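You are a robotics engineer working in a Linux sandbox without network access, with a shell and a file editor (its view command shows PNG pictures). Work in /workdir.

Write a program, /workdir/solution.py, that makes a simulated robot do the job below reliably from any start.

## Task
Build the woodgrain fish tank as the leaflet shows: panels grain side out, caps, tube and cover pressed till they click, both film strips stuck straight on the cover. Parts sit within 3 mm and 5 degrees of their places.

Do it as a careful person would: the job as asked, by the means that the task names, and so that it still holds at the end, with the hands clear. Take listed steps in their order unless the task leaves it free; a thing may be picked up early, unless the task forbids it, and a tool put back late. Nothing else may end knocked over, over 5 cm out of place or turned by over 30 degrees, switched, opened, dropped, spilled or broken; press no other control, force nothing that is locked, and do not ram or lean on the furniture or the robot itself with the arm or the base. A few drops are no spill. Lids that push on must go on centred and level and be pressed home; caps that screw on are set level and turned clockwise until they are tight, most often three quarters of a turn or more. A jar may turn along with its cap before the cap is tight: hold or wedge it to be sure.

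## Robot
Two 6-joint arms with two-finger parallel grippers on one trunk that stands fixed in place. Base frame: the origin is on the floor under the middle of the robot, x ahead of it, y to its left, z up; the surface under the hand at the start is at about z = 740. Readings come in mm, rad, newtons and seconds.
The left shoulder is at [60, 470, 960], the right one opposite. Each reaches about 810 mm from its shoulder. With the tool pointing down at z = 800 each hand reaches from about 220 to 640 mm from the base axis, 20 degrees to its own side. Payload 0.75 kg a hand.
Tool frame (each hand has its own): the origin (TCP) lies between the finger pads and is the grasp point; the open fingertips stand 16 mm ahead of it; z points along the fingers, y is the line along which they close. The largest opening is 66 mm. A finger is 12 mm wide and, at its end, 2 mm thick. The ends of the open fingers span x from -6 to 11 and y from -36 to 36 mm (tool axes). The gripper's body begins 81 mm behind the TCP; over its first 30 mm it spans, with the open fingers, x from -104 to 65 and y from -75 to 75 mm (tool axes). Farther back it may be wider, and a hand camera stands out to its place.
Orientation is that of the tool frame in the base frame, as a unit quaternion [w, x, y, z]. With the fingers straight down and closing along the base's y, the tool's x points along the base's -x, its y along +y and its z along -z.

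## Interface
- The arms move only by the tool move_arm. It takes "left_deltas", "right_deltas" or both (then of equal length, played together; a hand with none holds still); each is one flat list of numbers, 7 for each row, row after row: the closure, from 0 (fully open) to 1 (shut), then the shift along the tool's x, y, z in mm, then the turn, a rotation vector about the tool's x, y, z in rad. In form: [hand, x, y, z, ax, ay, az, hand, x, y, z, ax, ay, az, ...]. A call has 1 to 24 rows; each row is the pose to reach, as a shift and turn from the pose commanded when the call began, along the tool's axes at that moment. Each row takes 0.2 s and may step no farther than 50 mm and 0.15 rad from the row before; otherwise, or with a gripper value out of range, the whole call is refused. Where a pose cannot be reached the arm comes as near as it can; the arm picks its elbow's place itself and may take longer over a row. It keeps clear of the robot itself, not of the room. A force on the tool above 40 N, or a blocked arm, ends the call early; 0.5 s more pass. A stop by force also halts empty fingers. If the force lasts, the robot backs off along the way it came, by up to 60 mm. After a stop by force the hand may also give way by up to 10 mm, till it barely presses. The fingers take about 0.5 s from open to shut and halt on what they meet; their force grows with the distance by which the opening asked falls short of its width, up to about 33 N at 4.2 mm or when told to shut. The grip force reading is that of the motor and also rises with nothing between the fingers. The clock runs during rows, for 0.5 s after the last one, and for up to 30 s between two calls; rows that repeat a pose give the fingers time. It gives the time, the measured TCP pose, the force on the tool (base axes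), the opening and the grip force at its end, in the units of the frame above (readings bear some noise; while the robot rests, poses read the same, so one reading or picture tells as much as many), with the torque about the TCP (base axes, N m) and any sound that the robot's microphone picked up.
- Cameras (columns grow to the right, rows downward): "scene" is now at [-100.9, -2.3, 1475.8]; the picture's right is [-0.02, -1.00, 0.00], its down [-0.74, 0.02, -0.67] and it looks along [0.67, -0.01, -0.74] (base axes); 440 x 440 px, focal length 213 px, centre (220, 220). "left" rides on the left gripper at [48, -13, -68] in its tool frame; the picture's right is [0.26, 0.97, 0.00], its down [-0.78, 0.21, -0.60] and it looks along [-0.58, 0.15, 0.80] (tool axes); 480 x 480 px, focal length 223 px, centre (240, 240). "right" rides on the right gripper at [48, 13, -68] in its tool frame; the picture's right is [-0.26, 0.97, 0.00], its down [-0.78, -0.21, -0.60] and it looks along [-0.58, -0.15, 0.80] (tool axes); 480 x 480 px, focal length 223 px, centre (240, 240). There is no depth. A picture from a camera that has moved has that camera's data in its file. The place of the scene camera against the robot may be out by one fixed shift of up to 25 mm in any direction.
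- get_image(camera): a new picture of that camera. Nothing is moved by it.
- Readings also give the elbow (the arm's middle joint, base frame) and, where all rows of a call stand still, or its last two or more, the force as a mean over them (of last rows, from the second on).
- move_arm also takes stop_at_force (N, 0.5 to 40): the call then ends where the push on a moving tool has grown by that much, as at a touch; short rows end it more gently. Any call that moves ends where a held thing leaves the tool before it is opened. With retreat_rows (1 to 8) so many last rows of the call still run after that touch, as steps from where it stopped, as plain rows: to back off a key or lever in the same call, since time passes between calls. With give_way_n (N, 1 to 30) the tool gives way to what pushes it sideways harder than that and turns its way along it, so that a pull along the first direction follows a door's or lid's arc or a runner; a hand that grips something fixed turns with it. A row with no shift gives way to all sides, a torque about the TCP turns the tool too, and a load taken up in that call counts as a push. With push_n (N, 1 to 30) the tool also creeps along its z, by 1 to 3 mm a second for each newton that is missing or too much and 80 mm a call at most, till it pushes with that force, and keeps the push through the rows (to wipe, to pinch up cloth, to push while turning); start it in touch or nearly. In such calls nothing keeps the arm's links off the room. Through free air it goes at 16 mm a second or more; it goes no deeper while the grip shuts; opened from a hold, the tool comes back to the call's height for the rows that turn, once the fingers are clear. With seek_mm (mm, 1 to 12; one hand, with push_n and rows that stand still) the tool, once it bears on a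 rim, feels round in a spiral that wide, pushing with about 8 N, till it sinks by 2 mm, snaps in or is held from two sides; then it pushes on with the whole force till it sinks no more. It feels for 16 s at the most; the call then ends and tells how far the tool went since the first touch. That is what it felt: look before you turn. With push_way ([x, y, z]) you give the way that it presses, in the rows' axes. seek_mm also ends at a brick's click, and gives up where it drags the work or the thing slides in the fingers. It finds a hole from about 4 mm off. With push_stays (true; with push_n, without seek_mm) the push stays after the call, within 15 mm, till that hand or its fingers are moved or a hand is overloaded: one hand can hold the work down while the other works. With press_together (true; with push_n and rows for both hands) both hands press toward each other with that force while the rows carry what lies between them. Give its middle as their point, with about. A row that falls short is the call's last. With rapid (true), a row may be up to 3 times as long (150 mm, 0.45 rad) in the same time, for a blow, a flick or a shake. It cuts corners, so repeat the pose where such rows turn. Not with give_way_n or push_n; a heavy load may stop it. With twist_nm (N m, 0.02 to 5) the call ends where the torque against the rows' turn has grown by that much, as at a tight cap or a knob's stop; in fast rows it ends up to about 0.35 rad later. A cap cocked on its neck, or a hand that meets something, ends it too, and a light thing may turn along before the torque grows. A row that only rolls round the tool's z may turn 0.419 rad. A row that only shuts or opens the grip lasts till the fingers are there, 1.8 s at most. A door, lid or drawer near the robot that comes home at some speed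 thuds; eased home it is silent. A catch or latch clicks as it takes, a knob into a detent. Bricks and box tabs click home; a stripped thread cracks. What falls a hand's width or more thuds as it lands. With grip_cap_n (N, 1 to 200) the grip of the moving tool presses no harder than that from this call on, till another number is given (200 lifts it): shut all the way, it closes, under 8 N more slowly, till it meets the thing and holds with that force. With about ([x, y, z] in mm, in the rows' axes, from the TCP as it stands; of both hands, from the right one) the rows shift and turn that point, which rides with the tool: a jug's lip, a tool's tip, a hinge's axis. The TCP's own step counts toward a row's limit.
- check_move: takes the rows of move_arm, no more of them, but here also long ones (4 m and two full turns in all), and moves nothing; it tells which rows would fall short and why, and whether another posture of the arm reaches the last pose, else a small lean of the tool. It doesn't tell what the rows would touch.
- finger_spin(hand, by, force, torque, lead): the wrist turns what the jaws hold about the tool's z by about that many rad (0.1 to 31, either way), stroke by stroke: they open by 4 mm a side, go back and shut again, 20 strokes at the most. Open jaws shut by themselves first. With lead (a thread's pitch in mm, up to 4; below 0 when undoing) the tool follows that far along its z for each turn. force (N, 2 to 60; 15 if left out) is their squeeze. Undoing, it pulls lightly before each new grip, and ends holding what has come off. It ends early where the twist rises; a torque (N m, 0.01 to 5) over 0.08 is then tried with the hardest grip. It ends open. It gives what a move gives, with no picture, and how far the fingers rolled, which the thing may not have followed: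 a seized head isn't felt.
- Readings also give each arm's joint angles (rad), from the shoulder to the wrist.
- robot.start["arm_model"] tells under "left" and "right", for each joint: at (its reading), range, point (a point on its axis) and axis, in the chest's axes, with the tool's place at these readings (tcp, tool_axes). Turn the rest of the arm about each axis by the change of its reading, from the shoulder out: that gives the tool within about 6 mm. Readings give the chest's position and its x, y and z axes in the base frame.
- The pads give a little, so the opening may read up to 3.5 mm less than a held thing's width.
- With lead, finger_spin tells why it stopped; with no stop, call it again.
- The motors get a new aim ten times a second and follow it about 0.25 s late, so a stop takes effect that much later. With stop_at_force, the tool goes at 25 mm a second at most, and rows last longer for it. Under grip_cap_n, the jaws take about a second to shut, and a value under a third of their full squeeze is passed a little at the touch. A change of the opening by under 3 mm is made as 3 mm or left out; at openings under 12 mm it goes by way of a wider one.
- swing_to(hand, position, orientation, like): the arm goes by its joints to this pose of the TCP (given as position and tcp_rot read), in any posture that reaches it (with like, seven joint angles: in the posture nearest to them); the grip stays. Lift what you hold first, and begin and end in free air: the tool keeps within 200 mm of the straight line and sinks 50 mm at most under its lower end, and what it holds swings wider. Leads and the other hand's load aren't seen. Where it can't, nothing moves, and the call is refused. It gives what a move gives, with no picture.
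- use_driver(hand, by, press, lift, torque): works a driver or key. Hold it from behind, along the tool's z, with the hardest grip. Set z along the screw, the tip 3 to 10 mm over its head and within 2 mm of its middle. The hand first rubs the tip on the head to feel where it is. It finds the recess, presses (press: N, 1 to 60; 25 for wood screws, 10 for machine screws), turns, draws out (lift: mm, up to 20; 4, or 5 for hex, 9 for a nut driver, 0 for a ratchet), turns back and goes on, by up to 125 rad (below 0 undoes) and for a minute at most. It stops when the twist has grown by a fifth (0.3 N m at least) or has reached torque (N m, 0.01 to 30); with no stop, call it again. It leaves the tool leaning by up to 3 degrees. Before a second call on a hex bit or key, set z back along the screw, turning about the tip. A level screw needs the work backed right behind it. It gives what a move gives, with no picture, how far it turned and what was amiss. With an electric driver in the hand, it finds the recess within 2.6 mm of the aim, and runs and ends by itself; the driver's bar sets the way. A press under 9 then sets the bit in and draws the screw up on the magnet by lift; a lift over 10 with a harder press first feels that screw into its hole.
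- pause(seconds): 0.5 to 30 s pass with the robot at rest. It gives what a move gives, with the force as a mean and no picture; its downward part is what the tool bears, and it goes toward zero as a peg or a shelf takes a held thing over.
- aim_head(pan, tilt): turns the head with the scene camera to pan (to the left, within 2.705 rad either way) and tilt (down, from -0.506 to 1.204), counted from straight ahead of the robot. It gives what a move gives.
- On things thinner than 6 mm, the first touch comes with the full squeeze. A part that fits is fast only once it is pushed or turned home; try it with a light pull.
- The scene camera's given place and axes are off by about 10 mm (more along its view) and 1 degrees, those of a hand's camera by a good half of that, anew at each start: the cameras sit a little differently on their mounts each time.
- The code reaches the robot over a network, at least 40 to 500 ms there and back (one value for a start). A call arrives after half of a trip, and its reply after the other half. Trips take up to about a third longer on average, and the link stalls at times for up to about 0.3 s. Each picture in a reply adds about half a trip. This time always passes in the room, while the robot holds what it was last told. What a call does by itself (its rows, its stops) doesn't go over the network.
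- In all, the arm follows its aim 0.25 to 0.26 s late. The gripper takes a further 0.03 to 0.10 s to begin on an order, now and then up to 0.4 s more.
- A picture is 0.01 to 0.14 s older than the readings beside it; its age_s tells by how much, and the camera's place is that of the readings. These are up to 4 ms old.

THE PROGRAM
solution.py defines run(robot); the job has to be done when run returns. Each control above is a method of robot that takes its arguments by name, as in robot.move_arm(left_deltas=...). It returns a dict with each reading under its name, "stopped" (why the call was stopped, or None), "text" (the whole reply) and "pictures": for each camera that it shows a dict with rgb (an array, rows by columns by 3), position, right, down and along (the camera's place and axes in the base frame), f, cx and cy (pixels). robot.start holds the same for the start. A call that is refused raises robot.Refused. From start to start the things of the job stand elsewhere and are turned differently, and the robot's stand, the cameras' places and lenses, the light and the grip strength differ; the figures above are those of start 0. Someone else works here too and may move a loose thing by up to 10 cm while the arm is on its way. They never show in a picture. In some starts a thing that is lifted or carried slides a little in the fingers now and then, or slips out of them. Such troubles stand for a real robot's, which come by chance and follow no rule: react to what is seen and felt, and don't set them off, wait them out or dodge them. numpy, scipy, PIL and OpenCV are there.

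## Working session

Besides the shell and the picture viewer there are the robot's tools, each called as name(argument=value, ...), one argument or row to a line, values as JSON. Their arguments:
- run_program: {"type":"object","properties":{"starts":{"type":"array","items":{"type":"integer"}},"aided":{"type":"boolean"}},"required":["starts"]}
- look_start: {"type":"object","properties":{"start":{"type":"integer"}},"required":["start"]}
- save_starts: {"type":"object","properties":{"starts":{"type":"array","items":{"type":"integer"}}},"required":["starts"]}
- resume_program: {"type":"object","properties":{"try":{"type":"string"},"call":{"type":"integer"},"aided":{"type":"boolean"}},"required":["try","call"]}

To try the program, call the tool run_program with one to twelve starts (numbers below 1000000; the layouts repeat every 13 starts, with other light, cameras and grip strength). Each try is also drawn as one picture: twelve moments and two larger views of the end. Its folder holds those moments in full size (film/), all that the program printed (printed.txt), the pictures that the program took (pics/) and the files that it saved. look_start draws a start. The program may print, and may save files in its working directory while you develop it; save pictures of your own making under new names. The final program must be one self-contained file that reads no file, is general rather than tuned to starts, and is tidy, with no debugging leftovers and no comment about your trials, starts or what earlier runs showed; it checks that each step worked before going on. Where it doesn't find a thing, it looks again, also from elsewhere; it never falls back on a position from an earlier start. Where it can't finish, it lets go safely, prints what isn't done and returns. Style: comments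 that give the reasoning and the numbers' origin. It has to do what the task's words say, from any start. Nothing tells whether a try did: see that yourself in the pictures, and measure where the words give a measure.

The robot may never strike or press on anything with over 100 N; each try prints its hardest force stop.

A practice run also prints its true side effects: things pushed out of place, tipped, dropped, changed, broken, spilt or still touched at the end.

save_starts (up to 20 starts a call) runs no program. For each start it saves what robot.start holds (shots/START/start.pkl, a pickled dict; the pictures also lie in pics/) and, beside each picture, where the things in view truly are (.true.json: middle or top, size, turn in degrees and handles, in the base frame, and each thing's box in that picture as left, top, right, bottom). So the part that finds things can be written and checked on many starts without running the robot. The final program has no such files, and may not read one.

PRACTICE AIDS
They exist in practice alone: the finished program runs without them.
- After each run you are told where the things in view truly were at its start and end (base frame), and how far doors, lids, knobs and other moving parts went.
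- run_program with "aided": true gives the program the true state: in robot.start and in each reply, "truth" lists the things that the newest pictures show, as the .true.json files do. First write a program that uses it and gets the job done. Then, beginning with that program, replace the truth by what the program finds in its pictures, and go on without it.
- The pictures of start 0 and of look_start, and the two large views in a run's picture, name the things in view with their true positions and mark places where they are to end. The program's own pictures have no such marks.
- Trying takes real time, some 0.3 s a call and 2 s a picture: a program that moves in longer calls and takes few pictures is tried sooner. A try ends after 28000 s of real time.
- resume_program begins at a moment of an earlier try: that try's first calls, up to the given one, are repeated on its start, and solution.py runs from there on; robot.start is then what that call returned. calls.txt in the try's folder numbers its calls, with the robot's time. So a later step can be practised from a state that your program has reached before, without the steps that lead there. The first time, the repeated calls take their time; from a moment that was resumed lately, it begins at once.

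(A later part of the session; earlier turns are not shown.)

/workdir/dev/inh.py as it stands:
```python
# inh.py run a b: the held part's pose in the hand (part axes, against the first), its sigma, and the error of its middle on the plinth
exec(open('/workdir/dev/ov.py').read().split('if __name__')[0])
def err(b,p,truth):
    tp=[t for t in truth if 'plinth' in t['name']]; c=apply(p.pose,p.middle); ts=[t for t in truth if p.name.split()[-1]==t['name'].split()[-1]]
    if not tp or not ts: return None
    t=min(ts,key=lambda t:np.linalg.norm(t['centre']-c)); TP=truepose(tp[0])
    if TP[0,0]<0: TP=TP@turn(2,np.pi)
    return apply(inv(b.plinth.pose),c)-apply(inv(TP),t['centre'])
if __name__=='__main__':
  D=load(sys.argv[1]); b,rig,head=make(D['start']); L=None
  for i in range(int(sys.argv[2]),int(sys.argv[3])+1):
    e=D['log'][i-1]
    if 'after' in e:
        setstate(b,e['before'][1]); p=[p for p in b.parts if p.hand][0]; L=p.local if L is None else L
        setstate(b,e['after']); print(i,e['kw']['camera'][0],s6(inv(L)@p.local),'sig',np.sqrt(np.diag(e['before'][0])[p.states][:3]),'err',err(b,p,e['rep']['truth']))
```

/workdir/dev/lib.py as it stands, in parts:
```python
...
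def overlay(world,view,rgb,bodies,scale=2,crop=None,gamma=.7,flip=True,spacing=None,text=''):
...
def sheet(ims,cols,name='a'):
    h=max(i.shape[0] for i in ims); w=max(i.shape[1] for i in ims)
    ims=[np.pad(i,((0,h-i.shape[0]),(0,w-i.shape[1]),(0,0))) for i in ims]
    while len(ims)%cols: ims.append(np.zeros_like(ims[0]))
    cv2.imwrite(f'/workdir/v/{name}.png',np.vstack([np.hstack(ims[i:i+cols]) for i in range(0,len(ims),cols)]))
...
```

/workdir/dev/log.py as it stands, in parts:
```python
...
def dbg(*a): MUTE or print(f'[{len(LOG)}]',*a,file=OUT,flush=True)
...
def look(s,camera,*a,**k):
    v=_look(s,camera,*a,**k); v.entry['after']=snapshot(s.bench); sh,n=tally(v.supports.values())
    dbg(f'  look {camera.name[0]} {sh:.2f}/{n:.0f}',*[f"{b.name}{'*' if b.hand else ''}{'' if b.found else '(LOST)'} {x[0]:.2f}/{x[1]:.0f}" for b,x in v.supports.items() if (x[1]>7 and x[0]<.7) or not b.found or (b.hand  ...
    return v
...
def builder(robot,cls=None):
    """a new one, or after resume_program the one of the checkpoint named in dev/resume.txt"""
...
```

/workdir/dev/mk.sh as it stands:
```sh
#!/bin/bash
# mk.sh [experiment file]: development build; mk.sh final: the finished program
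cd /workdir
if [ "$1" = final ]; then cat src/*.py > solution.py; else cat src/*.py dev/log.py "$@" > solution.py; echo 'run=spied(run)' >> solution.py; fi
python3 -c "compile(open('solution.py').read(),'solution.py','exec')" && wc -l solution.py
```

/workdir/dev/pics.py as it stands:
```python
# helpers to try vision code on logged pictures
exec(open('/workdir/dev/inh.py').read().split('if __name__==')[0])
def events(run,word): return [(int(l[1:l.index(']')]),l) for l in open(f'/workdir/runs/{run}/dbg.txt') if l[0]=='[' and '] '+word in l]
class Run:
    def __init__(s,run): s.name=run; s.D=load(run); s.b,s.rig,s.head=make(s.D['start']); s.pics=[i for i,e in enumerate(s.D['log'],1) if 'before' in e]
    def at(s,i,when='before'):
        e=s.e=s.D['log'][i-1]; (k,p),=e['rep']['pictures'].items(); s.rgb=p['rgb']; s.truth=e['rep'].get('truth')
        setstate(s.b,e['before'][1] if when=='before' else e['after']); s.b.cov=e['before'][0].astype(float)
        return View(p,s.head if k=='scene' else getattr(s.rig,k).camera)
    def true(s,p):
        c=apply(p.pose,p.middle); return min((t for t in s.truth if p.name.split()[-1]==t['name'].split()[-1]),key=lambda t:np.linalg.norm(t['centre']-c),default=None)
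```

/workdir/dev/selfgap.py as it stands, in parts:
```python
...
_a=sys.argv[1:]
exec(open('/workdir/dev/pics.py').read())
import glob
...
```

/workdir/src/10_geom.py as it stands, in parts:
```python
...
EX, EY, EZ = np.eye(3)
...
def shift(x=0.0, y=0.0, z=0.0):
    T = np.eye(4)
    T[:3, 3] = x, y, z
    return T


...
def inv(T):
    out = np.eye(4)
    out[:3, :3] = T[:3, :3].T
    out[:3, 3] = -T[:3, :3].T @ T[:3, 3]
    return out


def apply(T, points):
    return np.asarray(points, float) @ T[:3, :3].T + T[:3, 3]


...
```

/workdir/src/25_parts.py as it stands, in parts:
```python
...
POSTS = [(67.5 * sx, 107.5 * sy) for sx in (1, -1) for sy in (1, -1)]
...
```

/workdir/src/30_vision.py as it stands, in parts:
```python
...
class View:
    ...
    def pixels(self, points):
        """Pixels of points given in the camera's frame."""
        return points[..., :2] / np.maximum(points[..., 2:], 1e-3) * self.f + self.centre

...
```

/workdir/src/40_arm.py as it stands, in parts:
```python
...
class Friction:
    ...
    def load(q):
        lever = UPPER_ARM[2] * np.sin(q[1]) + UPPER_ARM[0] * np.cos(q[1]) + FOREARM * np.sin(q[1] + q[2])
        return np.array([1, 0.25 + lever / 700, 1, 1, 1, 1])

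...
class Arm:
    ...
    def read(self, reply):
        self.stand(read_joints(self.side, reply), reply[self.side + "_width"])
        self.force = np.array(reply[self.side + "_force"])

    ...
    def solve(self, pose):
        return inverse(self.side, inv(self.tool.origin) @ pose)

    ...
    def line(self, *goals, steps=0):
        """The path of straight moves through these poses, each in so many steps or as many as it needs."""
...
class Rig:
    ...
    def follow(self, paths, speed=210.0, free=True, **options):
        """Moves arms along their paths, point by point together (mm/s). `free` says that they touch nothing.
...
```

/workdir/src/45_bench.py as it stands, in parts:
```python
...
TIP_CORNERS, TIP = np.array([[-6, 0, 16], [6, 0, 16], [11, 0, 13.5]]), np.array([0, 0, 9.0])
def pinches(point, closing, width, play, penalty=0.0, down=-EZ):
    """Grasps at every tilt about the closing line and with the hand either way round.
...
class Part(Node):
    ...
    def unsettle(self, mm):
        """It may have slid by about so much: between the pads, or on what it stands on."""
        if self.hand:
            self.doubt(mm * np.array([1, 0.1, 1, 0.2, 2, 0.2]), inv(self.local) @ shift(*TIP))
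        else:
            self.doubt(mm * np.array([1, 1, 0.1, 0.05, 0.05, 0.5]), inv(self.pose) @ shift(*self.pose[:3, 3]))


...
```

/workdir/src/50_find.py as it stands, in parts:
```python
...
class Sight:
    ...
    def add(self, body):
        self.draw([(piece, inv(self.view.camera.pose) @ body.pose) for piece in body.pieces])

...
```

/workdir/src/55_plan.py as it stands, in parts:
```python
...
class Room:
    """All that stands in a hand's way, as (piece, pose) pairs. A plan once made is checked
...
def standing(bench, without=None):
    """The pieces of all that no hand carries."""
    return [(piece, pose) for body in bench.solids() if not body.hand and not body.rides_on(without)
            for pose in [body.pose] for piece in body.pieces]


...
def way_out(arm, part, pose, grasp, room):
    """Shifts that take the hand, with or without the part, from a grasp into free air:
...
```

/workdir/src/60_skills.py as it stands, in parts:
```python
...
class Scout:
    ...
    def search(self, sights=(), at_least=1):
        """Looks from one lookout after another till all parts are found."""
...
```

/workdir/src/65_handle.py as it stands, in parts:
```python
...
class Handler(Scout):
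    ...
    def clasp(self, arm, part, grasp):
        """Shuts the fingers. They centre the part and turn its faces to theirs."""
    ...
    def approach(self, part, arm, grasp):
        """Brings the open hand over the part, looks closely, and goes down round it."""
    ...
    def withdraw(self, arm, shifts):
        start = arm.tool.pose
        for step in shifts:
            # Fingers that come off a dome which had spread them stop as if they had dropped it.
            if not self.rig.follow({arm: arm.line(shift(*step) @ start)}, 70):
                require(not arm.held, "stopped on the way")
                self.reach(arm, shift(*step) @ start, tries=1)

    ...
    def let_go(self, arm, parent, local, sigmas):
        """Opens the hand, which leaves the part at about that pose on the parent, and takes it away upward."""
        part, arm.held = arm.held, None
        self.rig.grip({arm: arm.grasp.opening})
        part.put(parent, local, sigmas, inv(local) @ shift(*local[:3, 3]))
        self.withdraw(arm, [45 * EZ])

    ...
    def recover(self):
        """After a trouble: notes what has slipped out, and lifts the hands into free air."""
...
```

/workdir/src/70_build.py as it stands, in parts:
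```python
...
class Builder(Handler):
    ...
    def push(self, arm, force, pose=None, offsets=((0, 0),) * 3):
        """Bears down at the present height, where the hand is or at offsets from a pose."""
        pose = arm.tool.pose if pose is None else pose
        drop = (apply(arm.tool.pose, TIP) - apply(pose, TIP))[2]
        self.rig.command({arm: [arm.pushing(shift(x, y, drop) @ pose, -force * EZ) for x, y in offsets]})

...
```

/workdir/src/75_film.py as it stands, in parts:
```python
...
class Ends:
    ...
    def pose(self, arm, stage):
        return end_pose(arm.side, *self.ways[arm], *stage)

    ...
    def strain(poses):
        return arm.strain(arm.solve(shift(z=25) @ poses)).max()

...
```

```bash
cd /workdir && cat > dev/capyaw.py <<'EOF'
import sys,glob,re,pickle,numpy as np
for f in [f for a in sys.argv[1:] for f in sorted(glob.glob(f'/workdir/runs/{a}*/log.pkl'))]:
    D=pickle.load(open(f,'rb'))['log']; out=[]; cur=None; cap=False
    def flush():
        global cur
        if cur and 'F' in cur:
            T=[(abs(k-cur['i']),t,e) for k,e in enumerate(D,1) if abs(k-cur['i'])<25 for t in e['rep'].get('truth') or [] if t['name']=='corner cap' and np.linalg.norm(np.subtract(t['centre'],cur['tip'])[:2])<25 and t['centre'][2]<810]
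            y='?'
            if T:
                _,t,e=min(T,key=lambda x:x[0]); p=[x for x in e['rep']['truth'] if 'plinth' in x['name']]; y=f"{(t['yaw']-p[0]['yaw'])%90:.0f}" if p else '?'
            out.append(f"{cur['k']}{cur['F']}{'+' if cur.get('c') else '-'}y{y}")
        cur=None
    for l in open(f.replace('log.pkl','dbg.txt')):
        w=l.split()
        if len(w)<2 or l[0]!='[': continue
        if w[1]=='=====':
            flush(); cap='cap' in l
            if cap: out.append('|')
        if not cap: continue
        if w[1] in('insert','press_home'): flush(); cur=dict(k=w[1][0])
        if cur is None: continue
        if w[1]=='push' and float(w[2])>1: cur.update(F=w[2],i=int(w[0][1:-1]),tip=np.array(l.split('[')[2].split(']')[0].split(),float))
        if 'snap' in l: cur['c']=1
    print(f.split('/')[-2].replace('_start',' '),*out)
EOF
python3 dev/capyaw.py 032 033 034 035
```

```text
032 55 | i16+y39 | i16-y16 p24-y16 i16-y17 p16-y19 i16-y17 p32+y15 p8-y15 p8-y?
032 56 | i16-y4 p20+y4 | i16-y87 p20+y85 | i16-y79 p36-y84 i16+y85 | i16+y35
032 57 | i16+y8 | i16+y19 | i16-y48 p16+y47 | i16-y12 p16+y13
032 58 | i16+y0 | i16-y58 p24+y60 | i16-y70 p28-y73 i16-y76 p16-y77 i16-y24 p16+y18 | i16-y57 p36-y61 i16-y66 p20+y68
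032 59 | i12+y63 | i16+y77 | i16-y1 p24+y89 | i12+y18
032 60 | i16-y52 p20+y52 | i8+y12 | i16+y54 | i16-y33 p36-y36 i16-y36 p24+y24
032 61
032 62
032 63 | i16-y35 p20+y34 | i8+y20 | i16-y85 p20+y78 | i16+y57
032 64
032 65 | i16-y33 p20+y33 | i16-y77 p32+y75 | i16-y67 p12+y68 | i12+y6
032 66 | i16-y81 p20+y79 | i12+y63 | i16-y43 p16+y43 | i12+y25
033 57 | i16+y4 | i16-y16 p16+y9 | i16-y44 p28-y44 i16-y38 p36-y15 i12+y8 | i16-y54 p36-y57 i16-y71 p36-y66 i16+y77
033 58 | i16+y26 | i16-y64 p24+y62 | i16-y10 p16+y8 | i16+y27
033 61 | i16-y6 p20+y2 | i12+y89 | i16+y79 | i8+y44
033 62 | i16+y34 | i3+y77 | i8+y42 | i16-y28 p8+y28
033 63 | i16+y40 | i16+y23 | i16-y4 p24+y6 | i16+y26
033 64 | i16+y68 | i16-y82 p20+y83 | i12+y75 | i8+y72
033 68
033 73 | i16-y49 p24+y50 | i16-y34 p32+y36 | i12+y30 | i12+y43
034 57 | i12+y89 | i16+y87 | i16+y11 | i16+y24
034 61 | i16-y4 p20+y4 | i16+y8 | i16-y69 p16+y70 | i12+y45
034 68 | i16-y13 p12+y12 | i16+y21 | i16-y61 p36-y64 i12+y50 | i16-y88 p12+y88
034 69 | i16+y9 | i16+y0 | i16-y63 p20+y65 | i16-y24 p20+y25
034 71 | i16+y25 | i16-y64 p16+y66 | i16+y67 | i16-y18 p16+y19
034 77 | i16+y70 | i16-y80 p24+y81 | i16-y49 p24+y49 | i12+y29
034 79 | i16+y70 | i16-y61 p20+y60 | i16+y41 | i12+y10
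034 86 | i16-y59 p20+y59 | i3+y17 | i16-y43 p20+y46 | i16+y46
035 101 | i16+y30 | i16-y75 p16+y74 | i16+y60 | i16+y24
035 102 | i16-y37 p24+y36 | i12+y31 | i16-y84 p20+y85 | i16+y61
035 103 | i16-y75 p20+y75 | i8+y66 | i16+y59 | i3+y43
035 104 | i8+y73 | i8+y51 | i16-y75 p36-y74 i16-y65 p36-y63 i16-y42 p20+y44 | i16+y14
035 92 | i8+y74 | i16-y57 p20+y50 | i16-y42 p16+y38 | i12+y27
035 93 | i16-y55 p16+y54 | i16+y71 | i16-y45 p36-y43 i16-y54 p36-y43 i16-y54 p28+y50 | i16-y7 p20+y5
035 94 | i16-y43 p16+y43 | i12+y10 | i12+y44 | i16-y63 p20+y58
035 95 | i16-y5 p20+y6 | i16-y72 p32-y72 i16-y53 p20+y50 | i16-y65 p36-y64 i8+y19 | i8+y38
035 96 | i16-y37 p32+y39 | i16-y1 p36-y89 i16-y17 p36-y17 i16-y31 p28+y32 | i16-y20 p20+y22 | i16-y72 p20+y72
035 97 | i16+y22 | i16-y64 p12+y63 | i16+y3 | i16-y82 p16+y83
035 98 | i12+y56 | i12+y80 | i16-y6 p20+y3 | i12+y30
035 99 | i16+y65 | i12+y12 | i16+y43 | i16+y50
```

```bash
cd /workdir && cat > dev/capz.py <<'EOF'
import sys,glob,re,pickle,numpy as np,collections
G=collections.defaultdict(list)
for f in [f for a in sys.argv[1:] for f in sorted(glob.glob(f'/workdir/runs/{a}*/log.pkl'))]:
    D=pickle.load(open(f,'rb'))['log']; cur=None; cap=False; n=0
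    def state(rng):
        for k in rng:
            if k>=len(D): break
            tr=D[k]['rep'].get('truth') or []; p=[x for x in tr if 'plinth' in x['name']]
            for t in tr:
                if p and t['name']=='corner cap' and np.linalg.norm(np.subtract(t['centre'],cur['tip'])[:2])<25:
                    a=np.radians((p[0]['yaw']+180)%180-90); d=np.array([[np.cos(a),np.sin(a)],[-np.sin(a),np.cos(a)]])@np.subtract(t['centre'],p[0]['centre'])[:2]
                    return (int(t['centre'][2]),t['tilt'],*(np.abs(d)-[67.5,107.5]).round(1).tolist())
    def flush():
        global cur
        if cur and 'F' in cur and cur['k']=='p': G['click' if cur.get('c') else 'none'+cur['F']].append((state(range(cur['i']-1,cur['i']-25,-1)),state(range(cur['i'],cur['i']+8))))
        elif cur and 'F' in cur and cur.get('c'): G['grip'].append((state(range(cur['i']-1,cur['i']-25,-1)),state(range(cur['i'],cur['i']+8))))
        cur=None
    for l in open(f.replace('log.pkl','dbg.txt')):
        w=l.split()
        if len(w)<2 or l[0]!='[': continue
        if w[1]=='=====': flush(); cap='cap' in l
        if not cap: continue
        if w[1] in('insert','press_home'): flush(); cur=dict(k=w[1][0])
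        if cur is None: continue
        if w[1]=='push' and float(w[2])>1: cur.update(F=w[2],i=int(w[0][1:-1]),tip=np.array(l.split('[')[2].split(']')[0].split(),float))
        if 'snap' in l: cur['c']=1
for k,v in G.items():
    v=[x for x in v if x[0] and x[1]]
    print(k,'z before/after',sorted(collections.Counter((a[0],b[0]) for a,b in v).items()),'tilt',sorted(collections.Counter((a[1],b[1]) for a,b in v).items()),'offset',np.mean([a[2:] for a,b in v],0).round(2),np.std([a[2:] for a,b in v],0).round(2),np.mean([b[2:] for a,b in v],0).round(2),np.std([b[2:] for a,b in v],0).round(2))
EOF
python3 dev/capz.py 032 033 034 035
```

```text
grip z before/after [((758, 758), 1), ((807, 807), 70), ((808, 807), 1), ((808, 808), 9)] tilt [((0, 0), 29), ((0, 1), 1), ((1, 0), 6), ((1, 1), 30), ((2, 1), 5), ((2, 2), 9), ((4, 4), 1)] offset [-0.18  0.11] [1.97 1.79] [-0.14  0.1 ] [1.97 1.79]
none24 z before/after [((808, 809), 1)] tilt [((6, 5), 1)] offset [-1.5  0.5] [0. 0.] [-1.5  0.5] [0. 0.]
none16 z before/after [((808, 808), 2)] tilt [((9, 0), 1), ((11, 8), 1)] offset [-0.9  1.7] [0.6 0.2] [-0.35  0.7 ] [0.15 0.2 ]
click z before/after [((807, 807), 59), ((808, 807), 2)] tilt [((0, 0), 17), ((1, 0), 8), ((1, 1), 2), ((2, 0), 17), ((2, 1), 2), ((2, 2), 2), ((3, 0), 4), ((3, 1), 1), ((3, 2), 1), ((3, 3), 1), ((4, 0), 1), ((4, 1), 1), ((4, 2), 1), ((4, 3), 1), ((5, 3), 1), ((6, 0), 1)] offset [-0.11  0.19] [0.77 0.57] [-0.16  0.04] [0.74 0.54]
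none8 z before/after [((807, 807), 1), ((822, 822), 1)] tilt [((0, 0), 1), ((9, 9), 1)] offset [ 1.9  -1.15] [2.5  0.45] [ 1.9  -1.15] [2.5  0.45]
none36 z before/after [((808, 808), 8), ((808, 809), 6)] tilt [((6, 2), 1), ((6, 5), 1), ((7, 7), 1), ((8, 0), 1), ((8, 5), 1), ((9, 2), 1), ((9, 6), 1), ((9, 7), 1), ((10, 0), 1), ((10, 4), 1), ((10, 6), 2), ((10, 7), 1), ((10, 9), 1)] offset [0.41 0.25] [0.78 0.51] [-0.08  0.04] [0.78 0.7 ]
none28 z before/after [((808, 808), 2)] tilt [((9, 8), 1), ((10, 8), 1)] offset [0.75 0.95] [1.05 0.95] [0.25 0.9 ] [0.55 1.  ]
none32 z before/after [((808, 809), 1)] tilt [((7, 5), 1)] offset [-0.5  0.5] [0. 0.] [-0.5  0.5] [0. 0.]
```

```bash
cd /workdir && cat > /tmp/c.py <<'EOF'
exec(open('/workdir/dev/pics.py').read())
ims=[]
for run,xyz,calls in (('034_start68',(451,112,808),(363,367,394,396,399)),('035_start104',(409,96,808),(264,268,286,311,315,335,358))):
    R=Run(run)
    for i in calls:
        v=R.at(i,'after'); X=min((apply(R.b.plinth.pose,[*p,54]) for p in POSTS),key=lambda x:np.linalg.norm(x-xyz))
        C=apply(inv(v.camera.pose),X); u=v.size-1-v.pixels(C); w=int(223*50/C[2])//2*2
        t=min((t for t in R.truth if t['name']=='corner cap'),key=lambda t:np.linalg.norm(np.subtract(t['centre'],xyz)))
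        ims.append(cv2.resize(overlay(R.b,v,R.rgb,[],300/w,(*u,w),flip=True,text=f"{i} z{t['centre'][2]} t{t['tilt']}"),(300,300)))
sheet(ims,4)
EOF
python3 /tmp/c.py
```

```text
(no output)
```

View /workdir/v/a.png

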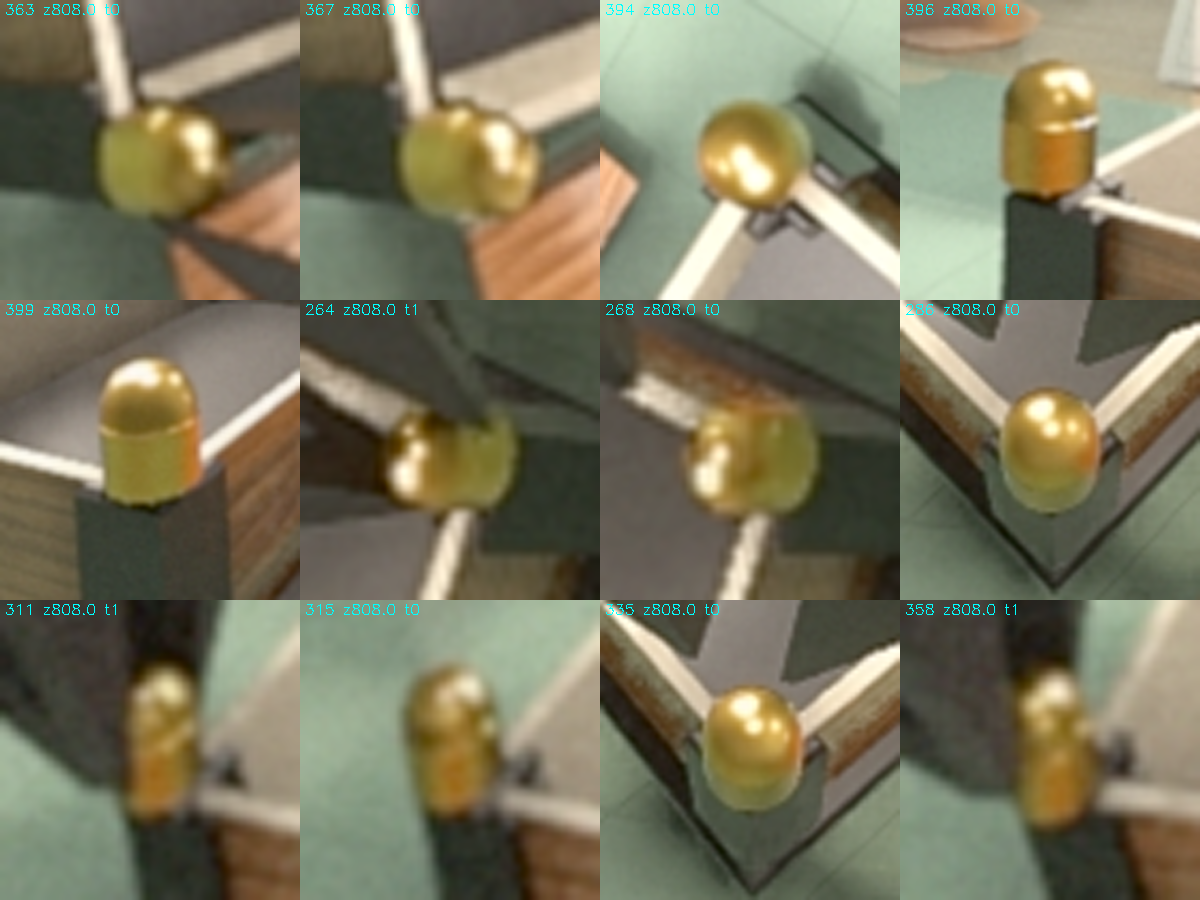

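```bash
cd /workdir && cat > /tmp/c.py <<'EOF'
import sys,glob,re,pickle,numpy as np
n=0
for f in sorted(glob.glob('/workdir/runs/0[012]*/dbg.txt')):
    cap=False;k=None;seq=[]
    for l in open(f):
        w=l.split()
        if len(w)<2 or l[0]!='[': continue
        if w[1]=='plan_route': cap=w[2]=='cap'
        if w[1] in('insert','press_home'): k=w[1]
        if cap and k=='insert':
            if 'snap' in l: seq.append('*')
            m=re.search(r'push (\S+) tip \[(.*?)\] force \[(.*?)\]',l)
            if m and float(m[1])>=8: seq.append(f"{m[1]}:{m[2].split()[2]}/{m[3].split()[2]}")
            elif m:
                if any(s.startswith('20') for s in seq): print(f.split('/')[-2],*seq); n+=1
                seq=[]
EOF
python3 /tmp/c.py | tail -24
```

```text
026_start41 8:809.9/12.9 12:809.9/13.8 16:809.5/18.1 * 20:808.6/17.3
026_start41 8:807.9/9.4 12:807.8/11.9 16:807.6/16.2 * 20:806.7/13.2
026_start42 8:812./10.7 12:811.9/12.1 16:811.7/15.6 20:811.5/17. 24:810.9/20.1 * 28:809.9/21.2
026_start42 8:812.6/12.9 12:812.6/14. 16:812.5/15.4 20:812.3/17.9 * 24:811.5/18.3
026_start43 8:813.8/13. 12:813.7/14.2 16:813.5/15.3 * 20:812.5/16.
026_start44 8:808.8/13.4 12:808.7/14. 16:808.5/16.4 20:808.2/20.3 * 24:807.2/20.8
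027_start45 8:813.3/11.4 12:813.2/14.4 16:813./16. * 20:812.1/15.3
027_start45 8:813.2/15. 12:813./15.4 16:813./16.6 20:812.8/18.7 * 24:812.1/19.3
027_start45 8:814./8.9 12:813.9/11.9 16:813.8/15.1 * 20:812.8/16.4
027_start46 8:809.1/10.9 12:809.1/13.7 16:808.9/17.6 * 20:808.1/18.5
027_start46 8:811.3/9.6 12:811.1/11.3 16:810.9/13.5 20:810.9/14.9 24:810.6/18.3 28:806.7/21.5 32:806.7/26.2
027_start46 8:813.1/12.3 12:813./14.4 16:813.1/15.8 20:812.8/18.7 24:807.7/15. 28:807.4/22.5 32:807.3/24.4
027_start46 8:807.4/11.5 12:807.5/10.1 16:807.5/11.8 20:807.3/16.7 24:807.2/18.8 28:807.2/20.3 32:807.2/22.5
027_start47 8:811.6/10.5 12:811.5/12.9 16:811.4/17.1 20:811.2/19.3 * 24:810.2/20.7
027_start47 8:811.6/6.9 12:811.4/12.6 16:811.3/13.7 * 20:810.3/17.1
027_start48 8:810.4/12.4 12:810.3/13.8 16:810.3/15.6 20:809.9/16.6 * 24:808.6/20.2
027_start49 8:810.8/12. 12:810.7/15.7 16:810.5/17.6 20:810.8/19.9 * 24:809.1/20.4
027_start49 8:812.3/12.9 12:812.4/14. 16:812.4/16.7 20:811.7/17.4 * 24:810.5/17.8
027_start49 8:810.3/12.6 12:810.2/14.6 16:810.1/15.9 20:810./19.8 * 24:809.2/21.1
027_start50 8:808.7/12.8 12:808.7/16.6 16:808.6/18.6 * 20:807.6/17.3
027_start50 8:811.4/11.1 12:811.3/13.2 16:811.2/15.4 * 20:810.1/16.1
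027_start51 8:814./9.8 12:813.9/12.7 16:813.8/15.1 * 20:812.8/16.9
027_start51 8:813.3/8.5 12:813.2/10.2 16:812.8/11.5 20:811.7/15.7 24:811.6/17.8 28:810./20.7 32:801.7/2.1
027_start7 8:811.1/9.2 12:811.1/11. 16:810.9/13.5 * 20:810.2/18.2
```

```bash
cd /workdir && cat > /tmp/c2.py <<'EOF'
import sys,pickle,numpy as np
from scipy.spatial.transform import Rotation
for run,a,b,xyz in (('035_start104',272,284,(409,96,808)),('035_start104',321,333,(409,96,808)),('035_start104',368,376,(409,96,808))):
    D=pickle.load(open(f'/workdir/runs/{run}/log.pkl','rb'))['log']
    for i in range(a,b+1):
        e=D[i-1]; r=e['rep']
        if e['name']!='move_arm': continue
        s=[k for k in e['kw'] if 'deltas' in k][0][:-7]
        t=min((t for t in r['truth'] if t['name']=='corner cap'),key=lambda t:np.linalg.norm(np.subtract(t['centre'],xyz)))
        p=[t for t in r['truth'] if 'plinth' in t['name']][0]
        print(i,s[0],r[s+'_position'],r[s+'_width'],r[s+'_force'],t['centre'],t['tilt'],t.get('top'),p['centre'][:2])
    print(Rotation.from_quat(np.roll(r[s+'_tcp_rot'],-1)).as_matrix().round(2).T.tolist())
print(t)
EOF
python3 /tmp/c2.py
```

```text
272 l [408.6, 93.8, 881.2] 9.9 [0.1, 0.6, 0.5] [409.0, 96.0, 808.0] 0 None [475.0, -12.0]
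273 l [407.1, 96.6, 838.2] 9.9 [1.0, 0.0, -0.5] [409.0, 96.0, 808.0] 0 None [475.0, -12.0]
274 l [407.6, 95.1, 835.1] 9.9 [-2.0, 2.8, -0.7] [409.0, 96.0, 808.0] 0 None [475.0, -12.0]
275 l [407.4, 95.4, 834.2] 9.9 [2.5, -1.4, 5.6] [408.0, 96.0, 808.0] 1 None [475.0, -12.0]
276 l [407.3, 95.4, 833.8] 10.0 [-0.1, -0.6, 8.9] [408.0, 96.0, 808.0] 2 None [475.0, -12.0]
277 l [406.2, 95.2, 832.7] 10.5 [0.7, -3.4, 12.6] [408.0, 96.0, 808.0] 7 None [475.0, -12.0]
278 l [406.1, 95.2, 832.3] 10.7 [1.6, -3.4, 19.1] [408.0, 96.0, 808.0] 8 None [475.0, -12.0]
279 l [406.0, 95.3, 832.2] 10.7 [0.8, -1.5, 21.3] [407.0, 96.0, 808.0] 9 None [475.0, -12.0]
280 l [405.7, 95.4, 832.2] 10.7 [-2.7, 0.1, 22.3] [407.0, 96.0, 808.0] 9 None [475.0, -12.0]
281 l [405.6, 95.6, 832.1] 10.7 [2.7, -5.6, 26.9] [407.0, 96.0, 808.0] 9 None [475.0, -12.0]
282 l [405.5, 95.7, 832.1] 10.9 [-1.2, -1.1, 25.0] [407.0, 96.0, 808.0] 10 None [475.0, -12.0]
283 l [405.5, 95.7, 832.0] 10.7 [2.4, -3.7, 32.5] [407.0, 96.0, 808.0] 10 None [475.0, -12.0]
284 l [406.5, 94.4, 834.1] 10.4 [-1.2, 1.2, 5.5] [408.0, 96.0, 809.0] 6 None [475.0, -12.0]
[[-0.59, 0.81, -0.03], [0.81, 0.59, -0.05], [-0.03, -0.05, -1.0]]
321 l [406.8, 96.1, 842.0] 9.7 [-2.6, 4.0, -1.1] [409.0, 97.0, 808.0] 0 None [476.0, -12.0]
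322 l [406.8, 96.5, 839.3] 9.7 [-2.1, 2.0, -1.0] [409.0, 97.0, 808.0] 0 None [476.0, -12.0]
323 l [407.1, 97.0, 835.1] 9.7 [-1.4, 0.2, -0.1] [409.0, 97.0, 809.0] 1 None [476.0, -12.0]
324 l [407.0, 97.0, 834.2] 9.7 [2.1, -1.9, 6.2] [409.0, 97.0, 808.0] 1 None [476.0, -12.0]
325 l [407.0, 97.0, 833.8] 9.5 [1.5, -3.1, 12.5] [409.0, 97.0, 808.0] 1 None [476.0, -11.0]
326 l [406.9, 97.0, 833.7] 9.5 [-0.4, -0.8, 14.0] [409.0, 97.0, 808.0] 1 None [476.0, -11.0]
327 l [405.5, 96.8, 832.6] 10.4 [2.8, -2.7, 18.3] [408.0, 97.0, 808.0] 8 None [476.0, -11.0]
328 l [405.4, 97.0, 832.4] 10.4 [-0.2, -1.6, 22.0] [408.0, 97.0, 808.0] 8 None [476.0, -11.0]
329 l [405.4, 97.0, 832.3] 10.4 [0.7, -3.1, 24.9] [408.0, 97.0, 808.0] 9 None [476.0, -11.0]
330 l [405.3, 97.2, 832.3] 10.4 [1.2, -2.8, 27.7] [408.0, 97.0, 808.0] 9 None [476.0, -11.0]
331 l [405.3, 97.3, 832.2] 10.4 [1.9, -3.9, 30.4] [408.0, 97.0, 808.0] 9 None [476.0, -11.0]
332 l [405.1, 97.6, 832.2] 10.5 [0.9, -2.0, 28.3] [408.0, 97.0, 808.0] 9 None [475.0, -11.0]
333 l [405.6, 96.9, 833.9] 10.4 [2.8, -3.2, 7.7] [408.0, 97.0, 809.0] 7 None [475.0, -11.0]
[[-0.66, 0.76, -0.02], [0.75, 0.65, -0.06], [-0.03, -0.05, -1.0]]
368 l [408.0, 95.4, 841.0] 8.0 [1.8, -2.1, -1.1] [409.0, 97.0, 808.0] 0 None [475.0, -11.0]
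369 l [407.5, 96.1, 839.6] 8.0 [0.1, -0.6, -0.6] [409.0, 97.0, 808.0] 0 None [475.0, -11.0]
370 l [407.0, 96.8, 835.3] 8.0 [0.9, -2.1, -0.1] [409.0, 97.0, 808.0] 0 None [475.0, -11.0]
371 l [406.7, 97.0, 834.7] 8.0 [-0.5, -1.3, 6.8] [409.0, 97.0, 808.0] 1 None [475.0, -11.0]
372 l [406.6, 97.4, 834.2] 7.8 [0.6, -2.3, 12.6] [409.0, 97.0, 808.0] 1 None [475.0, -11.0]
373 l [406.4, 97.8, 834.2] 8.0 [-0.8, 0.6, 13.9] [408.0, 97.0, 808.0] 1 None [475.0, -11.0]
374 l [406.4, 97.9, 834.0] 8.0 [0.4, -1.6, 17.2] [408.0, 97.0, 808.0] 1 None [475.0, -11.0]
375 l [406.4, 97.6, 832.7] 8.2 [3.5, -5.8, 20.2] [409.0, 97.0, 807.0] 1 None [475.0, -11.0]
376 l [406.6, 97.7, 833.2] 8.2 [0.2, 1.3, 5.4] [409.0, 97.0, 807.0] 0 None [475.0, -11.0]
[[-0.72, 0.69, -0.01], [0.69, 0.72, -0.05], [-0.03, -0.05, -1.0]]
{'name': 'corner cap', 'centre': [409.0, 97.0, 807.0], 'size': [16.0, 16.0, 19.0], 'yaw': 44.0, 'tilt': 0, 'foot_top_z': [798.0, 817.0]}
```

```bash
cd /workdir && cat > dev/capw.py <<'EOF'
import sys,glob,re,pickle,numpy as np,collections
from scipy.spatial.transform import Rotation
G=[]
for f in [f for a in sys.argv[1:] for f in sorted(glob.glob(f'/workdir/runs/{a}*/log.pkl'))]:
    D=pickle.load(open(f,'rb'))['log']; cur=None; cap=False
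    def flush():
        global cur
        if cur and 'F' in cur and cur['k']=='p':
            e=D[cur['i0']-2]; s=[k for k in e['kw'] if 'deltas' in k][0][:-7]; r=e['rep']; R=Rotation.from_quat(np.roll(r[s+'_tcp_rot'],-1)).as_matrix()
            G.append((r[s+'_width'],round(np.degrees(np.arccos(-R[2,2]))),cur['F']+'-+'[cur.get('c',0)]))
        cur=None
    for l in open(f.replace('log.pkl','dbg.txt')):
        w=l.split()
        if len(w)<2 or l[0]!='[': continue
        if w[1]=='=====': flush(); cap='cap' in l
        if not cap: continue
        if w[1] in('insert','press_home'): flush(); cur=dict(k=w[1][0])
        if cur is None: continue
        if w[1]=='push' and float(w[2])>1: cur.update(F=w[2]); cur.setdefault('i0',int(w[0][1:-1]))
        if 'snap' in l: cur['c']=1
print(*[f'{w}/{a}°:{f}' for w,a,f in sorted(G)])
EOF
python3 dev/capw.py 032 033 034 035
```

```text
7.9/3°:16+ 7.9/17°:24+ 8.0/3°:20+ 8.0/23°:28+ 8.1/2°:20+ 8.1/8°:24+ 8.1/16°:16+ 8.1/16°:24+ 8.2/2°:24+ 8.2/4°:16+ 8.2/15°:24+ 8.3/11°:32+ 8.3/14°:16- 8.4/3°:32+ 8.4/4°:20+ 8.4/8°:20+ 8.4/17°:12+ 8.5/15°:16+ 8.6/2°:16+ 8.6/2°:16+ 8.6/2°:36- 8.6/3°:36- 8.6/7°:20+ 8.6/16°:16+ 8.7/0°:28+ 8.7/1°:36- 8.7/2°:16+ 8.7/7°:8- 8.7/9°:20+ 8.7/14°:20+ 8.8/1°:36- 8.8/2°:16+ 8.8/2°:36- 8.8/3°:16+ 8.8/8°:20+ 8.8/14°:32+ 8.8/15°:20+ 8.8/16°:24+ 8.8/23°:36- 8.8/23°:36- 8.8/24°:20+ 8.9/25°:32+ 9.0/1°:24+ 9.0/4°:28- 9.0/5°:20+ 9.0/22°:20+ 9.1/2°:12+ 9.1/2°:20+ 9.2/0°:36- 9.2/1°:20+ 9.2/2°:20+ 9.2/15°:12+ 9.3/2°:16+ 9.3/2°:20+ 9.3/4°:36- 9.4/1°:20+ 9.4/2°:24+ 9.4/4°:16- 9.4/7°:20+ 9.4/8°:16+ 9.4/15°:16+ 9.4/15°:8- 9.4/17°:20+ 9.5/5°:36- 9.5/8°:20+ 9.5/9°:20+ 9.5/15°:24- 9.5/24°:20+ 9.5/24°:32- 9.6/2°:20+ 9.6/4°:8+ 9.7/3°:36- 9.8/4°:12+ 9.8/10°:20+ 9.9/2°:36- 9.9/3°:28- 9.9/4°:36- 9.9/8°:24+ 9.9/18°:20+ 9.9/18°:20+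 10.0/23°:20+ 10.1/3°:16+ 10.1/4°:36-
```

```bash
cd /workdir && cat dev/rs.sh; sed -n 60,200p dev/log.py; grep "===== 14" runs/035_start{98,101,94}/dbg.txt; grep -n "TIP_CORNERS" src/*.py | cut -c1-170
```

```text
#!/bin/bash
# rs.sh run ck : registers the checkpoint and prints the call to resume at
echo "$1/ck$2.pkl" >> /workdir/dev/resume.txt
awk -v n=$2 '$1+0<=n && $1+0>0 && !/get_image/ {l=$0} END{print l}' /workdir/runs/$1/calls.txt | cut -c1-80
_bs=Builder.best_station
def bs(s,e):
    MUTE.append(1)
    try: return _bs(s,e)
    finally: MUTE.pop()
Builder.best_station=bs
traced(Builder,'best_station',lambda r,s,e:f'{s6(inv(s.bench.board.pose)@s.bench.plinth.pose)[[0,1,5]]} -> {None if r is None else s6(inv(s.bench.board.pose)@r)[[0,1,5]]}')
traced(Builder,'shift_plinth',lambda r,s,e:f'{s6(inv(s.bench.board.pose)@s.bench.plinth.pose)[[0,1,5]]}')
_tr=Trouble.__init__
def tr(s,*a): _tr(s,*a); dbg('TROUBLE',*a)
Trouble.__init__=tr
def checkpoint(h,**more):
    w=h.bench; ix=lambda n: None if n is None else w.nodes.index(n)
    pickle.dump(dict(start=h.first,cov=w.cov,snap=snapshot(w),seated=[p.seated for p in w.parts],more=more,
        arms=[(a.aim,a.opening,ix(a.held),a.grasp and tuple(a.grasp),a.friction.state,a.friction.cov) for a in h.rig.arms]),open(f'ck{len(LOG)}.pkl','wb')); dbg('checkpoint')
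def builder(robot,cls=None):
    """a new one, or after resume_program the one of the checkpoint named in dev/resume.txt"""
    cls=cls or Builder
    if robot.start['clock']==0: h=cls(robot); h.first=dict(robot.start); h.more={}; return h
    import glob
    now=robot.start
    Cs={f:pickle.load(open('/workdir/runs/'+f,'rb')) for f in open('/workdir/dev/resume.txt').read().split()[::-1]}
    f=min(Cs,key=lambda f:max(np.abs(q-read_joints(s,now)).max() for s,q in zip(SIDE,[x[2] for x in Cs[f]['snap'] if x[2] is not None]))); C=Cs[f]
    robot.start=C['start']; h=cls(robot); h.first=C['start']; w=h.bench; w.cov=C['cov']; h.more=C['more']
    LOG.extend(dict(name='old',rep={}) for _ in range(int(f.split('ck')[-1][:-4])))
    for n,(par,loc,q,found) in zip(w.nodes,C['snap']):
        n.parent=None if par is None else w.nodes[par]; n.local=loc; n.found=found
        if q is not None: n.joints=q; n.weights=n.basis(q)
    for p,s in zip(w.parts,C['seated']): p.seated=s
    for a,(a.aim,a.opening,held,g,a.friction.state,a.friction.cov) in zip(h.rig.arms,C['arms']): a.held=None if held is None else w.nodes[held]; a.grasp=g and Grasp(*g)
    h.rig.take(now); return h
def spied(f):
    def run(robot):
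        r=Spy(robot); t=time.time()
        try: f(r)
        except Exception: print(traceback.format_exc()[-120:]); dbg(traceback.format_exc())
        finally:
            pickle.dump(dict(start=dict(r.start),log=LOG),open('log.pkl','wb'))
            print('calls',len(LOG),'pics',sum(l['name']=='get_image' for l in LOG),'real',round(time.time()-t),'in calls',round(r.t))
    return run
runs/035_start98/dbg.txt:[382] ===== 14 advance cover clock None
runs/035_start101/dbg.txt:[409] ===== 14 advance cover clock None
runs/035_start94/dbg.txt:[469] ===== 14 advance cover clock None
src/45_bench.py:10:TIP_CORNERS, TIP = np.array([[-6, 0, 16], [6, 0, 16], [11, 0, 13.5]]), np.array([0, 0, 9.0])
src/45_bench.py:21:        reach = ((TIP_CORNERS - TIP) @ pose[:3, :3].T @ down).max()
src/45_bench.py:94:    presses = [Grasp(shift(z=12) @ pose @ shift(z=-6 - TIP_CORNERS[0, 2]), 0, 9, (lean / 20) ** 2)
src/75_film.py:26:            @ turn(2, way_round * DEG) @ shift(z=BITE / 2 - TIP_CORNERS[0, 2]))
src/75_film.py:105:        corners = apply(attitude, np.vstack([TIP_CORNERS + side * EY for side in (-2, 2)]))
```

```bash
cd /workdir && cat > exp/gauge.py <<'EOF'
def run(robot):
    h=builder(robot,Worker); b=h.bench; arm=h.rig.right; part=b.cover
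    G=pinches([0,0,1.5],EX,56,5); room=Room(standing(b,part)); done=set()
    def side_tilt(g): return round(np.degrees(np.arcsin(g.pose[2,0])))
    G=[g for g in G if side_tilt(g)%15==0 and way_out(arm,part,part.pose,g,room) and side_tilt(g)>-40]
    for g in sorted(G,key=lambda g:(side_tilt(g),float(arm.strain(arm.solve(part.pose@g.pose))))):
        if side_tilt(g) in done: continue
        done.add(side_tilt(g))
        try:
            shifts=h.approach(part,arm,g); home=part.pose
            h.rig.follow({arm: arm.line(shift(z=-8)@part.pose@g.pose)},15,free=False); F=arm.force
            h.push(arm,3)
            ok=h.clasp(arm,part,g); z0=apply(inv(part.local),TIP)[2]
            h.withdraw(arm,[15*EZ]); h.look(arm.camera); part.unsettle(1); h.look(arm.camera)
            print(side_tilt(g),ok,F,'model',round(apply(g.pose,TIP)[2]-1.5,1),'felt',z0.round(1),'seen',apply(inv(part.local),TIP)[2].round(1),'tilt',np.degrees(np.arcsin(inv(part.local)[2,0])).round())
            h.rig.follow({arm: arm.line(shift(z=-1)@home@inv(part.local))},20,free=False)
            h.let_go(arm,b.board,inv(b.board.pose)@home,[3,3,.5,.3,.3,3])
        except Trouble as t: print(t); h.recover()
EOF
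dev/mk.sh exp/gauge.py; dev/rs.sh 035_start98 382; dev/rs.sh 035_start101 409
```

```text
2628 solution.py
381 728.2 s move_arm
408 790.0 s move_arm
```

resume_program(
  try="035_start98",
  call=381,
  aided=true,
)

```text
start 98: the program ran to its end; ended at 869 s after 82 calls; force stops 0; side effects: none; picture: runs/036_start98/film.png
truly, at the start (base frame, mm): fish tank plinth middle [531.0, 50.0, 777.0], turned -94.0 degrees; long woodgrain panel middle [394.0, 330.0, 777.0], turned -90.0 degrees; long woodgrain panel middle [432.0, 330.0, 777.0], turned -90.0 degrees; short woodgrain panel middle [318.0, 330.0, 777.0], turned -90.0 degrees; short woodgrain panel middle [356.0, 330.0, 777.0], turned -90.0 degrees; small clear tank middle [537.0, 320.0, 809.0], turned -90.0 degrees; small tank hood middle [572.0, -307.0, 764.0], turned -83.0 degrees; small woodgrain film strip middle [310.0, 50.0, 772.0], turned -90.0 degrees; small woodgrain film strip middle [365.0, 50.0, 772.0], turned -90.0 degrees; corner cap middle [276.0, -162.0, 758.0], turned -51.0 degrees; corner cap middle [478.0, -156.0, 758.0], turned 42.0 degrees; corner cap middle [544.0, -163.0, 758.0], turned 115.0 degrees; corner cap middle [501.0, -98.0, 758.0], turned -176.0 degrees; lamp tube middle [335.0, -250.0, 768.0], turned -90.0 degrees; light cover middle [417.0, -250.0, 764.0], turned -90.0 degrees; waxed film block middle [338.0, 50.0, 761.0], turned -90.0 degrees
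truly, at the end (base frame, mm): fish tank plinth middle [475.0, 36.0, 777.0], turned -90.0 degrees; long woodgrain panel middle [541.0, 36.0, 777.0], turned 90.0 degrees; long woodgrain panel middle [408.0, 36.0, 777.0], turned -90.0 degrees; short woodgrain panel middle [476.0, -70.0, 777.0], turned 0.0 degrees; short woodgrain panel middle [474.0, 143.0, 777.0], turned -180.0 degrees; small clear tank middle [474.0, 36.0, 817.0], turned -90.0 degrees; small tank hood middle [473.0, 36.0, 887.0], turned -90.0 degrees; small woodgrain film strip middle [310.0, 50.0, 772.0], turned -90.0 degrees; small woodgrain film strip middle [365.0, 50.0, 772.0], turned -90.0 degrees; corner cap middle [543.0, -71.0, 807.0], turned -10.0 degrees; lamp tube middle [508.0, 36.0, 892.0], turned -90.0 degrees; light cover middle [421.0, -245.0, 764.0], turned -90.0 degrees; wooden tube rest middle [337.0, -250.0, 761.0], turned -90.0 degrees; green project board middle [445.0, 50.0, 744.0], turned -90.0 degrees; waxed film block middle [337.0, 50.0, 761.0], turned -90.0 degrees; wooden panel stand middle [376.0, 330.0, 758.0], turned -90.0 degrees
-30 True [-2.2  0.   4.5] model 9.4 felt 8.9 seen 8.9 tilt -31.0
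-15 True [-1.8  0.7  7.5] model 8.3 felt 7.0 seen 6.7 tilt -14.0
0 True [ 0.5  1.  -0.2] model 7.0 felt 4.3 seen 4.1 tilt -0.0
15 True [-2.7 -1.3  2.2] model 8.3 felt 4.8 seen 4.2 tilt 15.0
30 True [1.9 1.  1.2] model 9.1 felt 4.6 seen 4.2 tilt 30.0
45 True [-0.7 -0.1  2.6] model 9.2 felt 4.4 seen 3.9 tilt 45.0
calls 464 pics 18 real 112 in calls 108
```

```bash
cd /workdir && cat > dev/dabf.py <<'EOF'
import sys,glob,pickle,numpy as np,re
from scipy.spatial.transform import Rotation
for f in [f for a in sys.argv[1:] for f in sorted(glob.glob(f'/workdir/runs/{a}*/log.pkl'))]:
    D=pickle.load(open(f,'rb'))['log']; out=[]
    for l in open(f.replace('log.pkl','dbg.txt')):
        m=re.match(r'\[(\d+)\] dab film strip (\w+)',l)
        if not m: continue
        i,s=int(m[1]),m[2]; F=[]
        for e in D[i:i+14]:
            d=e['kw'].get(s+'_deltas')
            if d and len(d)==28 and d[7:14]==d[21:] and d[:7]!=d[7:14]: F.append(e['rep'].get(s+'_mean force',e['rep'][s+'_force'])[2]); R=Rotation.from_quat(np.roll(e['rep'][s+'_tcp_rot'],-1)).as_matrix()
        out.append(f"{s[0]}({R[2,0]:.1f}) "+','.join(f'{x:.0f}' for x in F))
    print(f.split('/')[-2],*out,sep='  ')
EOF
python3 dev/dabf.py 035; grep -n "TIP\b" src/*.py | cut -c1-150; grep -n "finger" src/30_vision.py src/50_find.py | cut -c1-150
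```

```text
035_start101  l(-0.0) 10,10,9,9  r(-0.5) 12,14,11,8  l(-0.4) 4,5,4,3  r(-0.4) 11,12,8,8
035_start102  l(0.0) 14,12,12,11  r(-0.6) 12,12,12,12  l(-0.4) 5,4,3,2  r(-0.4) 11,7,8,5
035_start103  l(-0.0) 11,11,7,8  r(-0.4) 10,9,10,9  l(-0.6) 6,5,5,5  r(-0.4) 12,6,11,6
035_start104  l(-0.6) 10,9,10,8  r(-0.0) 11,11,9,7  l(-0.4) 7,6,6,4  r(-0.4) 8,8,8,6
035_start92  l(-0.6) 12,11,12,8  r(-0.0) 9,12,8,10  l(-0.4) 9,6,7,4  r(-0.5) 10,7,8,9
035_start93  l(-0.0) 7,11,8,10  r(-0.7) 14,11,10,10  l(-0.0) 3,4,6,3  r(-0.4) 13,9,8,7
035_start94
035_start95  l(-0.1) 9,9,10,8  r(-0.1) 13,8,9,7  l(-0.2) 5,5,4,2  r(-0.5) 10,12,7,9
035_start96  l(-0.5) 14,10,11,13  r(-0.1) 12,14,9,10  l(-0.3) 6,6,5,3  r(-0.4) 8,6,5,5
035_start97  l(0.1) 14,12,11,11  r(-0.6) 15,12,11,12  l(-0.5) 12,9,8,7  r(-0.4) 5,6,4,4
035_start98  l(-0.0) 11,10,9,12  r(0.1) 11,11,8,8  l(-0.4) 6,6,6,6  r(-0.5) 8,9,9,8
035_start99  l(-0.7) 14,9,8,8  r(-0.0) 11,11,15,11  l(-0.4) 7,5,5,4  r(-0.5) 7,8,8,7
src/40_arm.py:136:        torques = force @ jacobian(self.side, q, apply(forward(self.side, q), TIP))[:3] / 1000
src/45_bench.py:10:TIP_CORNERS, TIP = np.array([[-6, 0, 16], [6, 0, 16], [11, 0, 13.5]]), np.array([0, 0, 9.0])
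src/45_bench.py:21:        reach = ((TIP_CORNERS - TIP) @ pose[:3, :3].T @ down).max()
src/45_bench.py:22:        pose[:3, 3] = point - reach * down - pose[:3, :3] @ TIP
src/45_bench.py:66:            self.doubt(mm * np.array([1, 0.1, 1, 0.2, 2, 0.2]), inv(self.local) @ shift(*TIP))
src/65_handle.py:19:        off = untwist(shift(*-TIP) @ inv(arm.tool.pose) @ part.pose @ grasp.pose @ shift(*TIP))
src/65_handle.py:20:        local = shift(*TIP) @ twist(off * [1, 0, 1, 0, 1, 0]) @ shift(*-TIP) @ inv(grasp.pose)
src/65_handle.py:21:        part.put(arm.tool, local, [1.5, 0.5, 1.5, 1, 2, 1], inv(local) @ shift(*TIP))
src/70_build.py:193:        drop = (apply(arm.tool.pose, TIP) - apply(pose, TIP))[2]
src/70_build.py:205:            if self.rig.clicks > clicks or np.linalg.norm(apply(arm.tool.pose, TIP) - apply(start, TIP)) > 3.5:
src/75_film.py:71:            if all(np.linalg.norm(apply(arm.tool.pose, TIP) - apply(frame @ self.pose(arm, stage), TIP)) < 2 for arm in self.rig.arm
```

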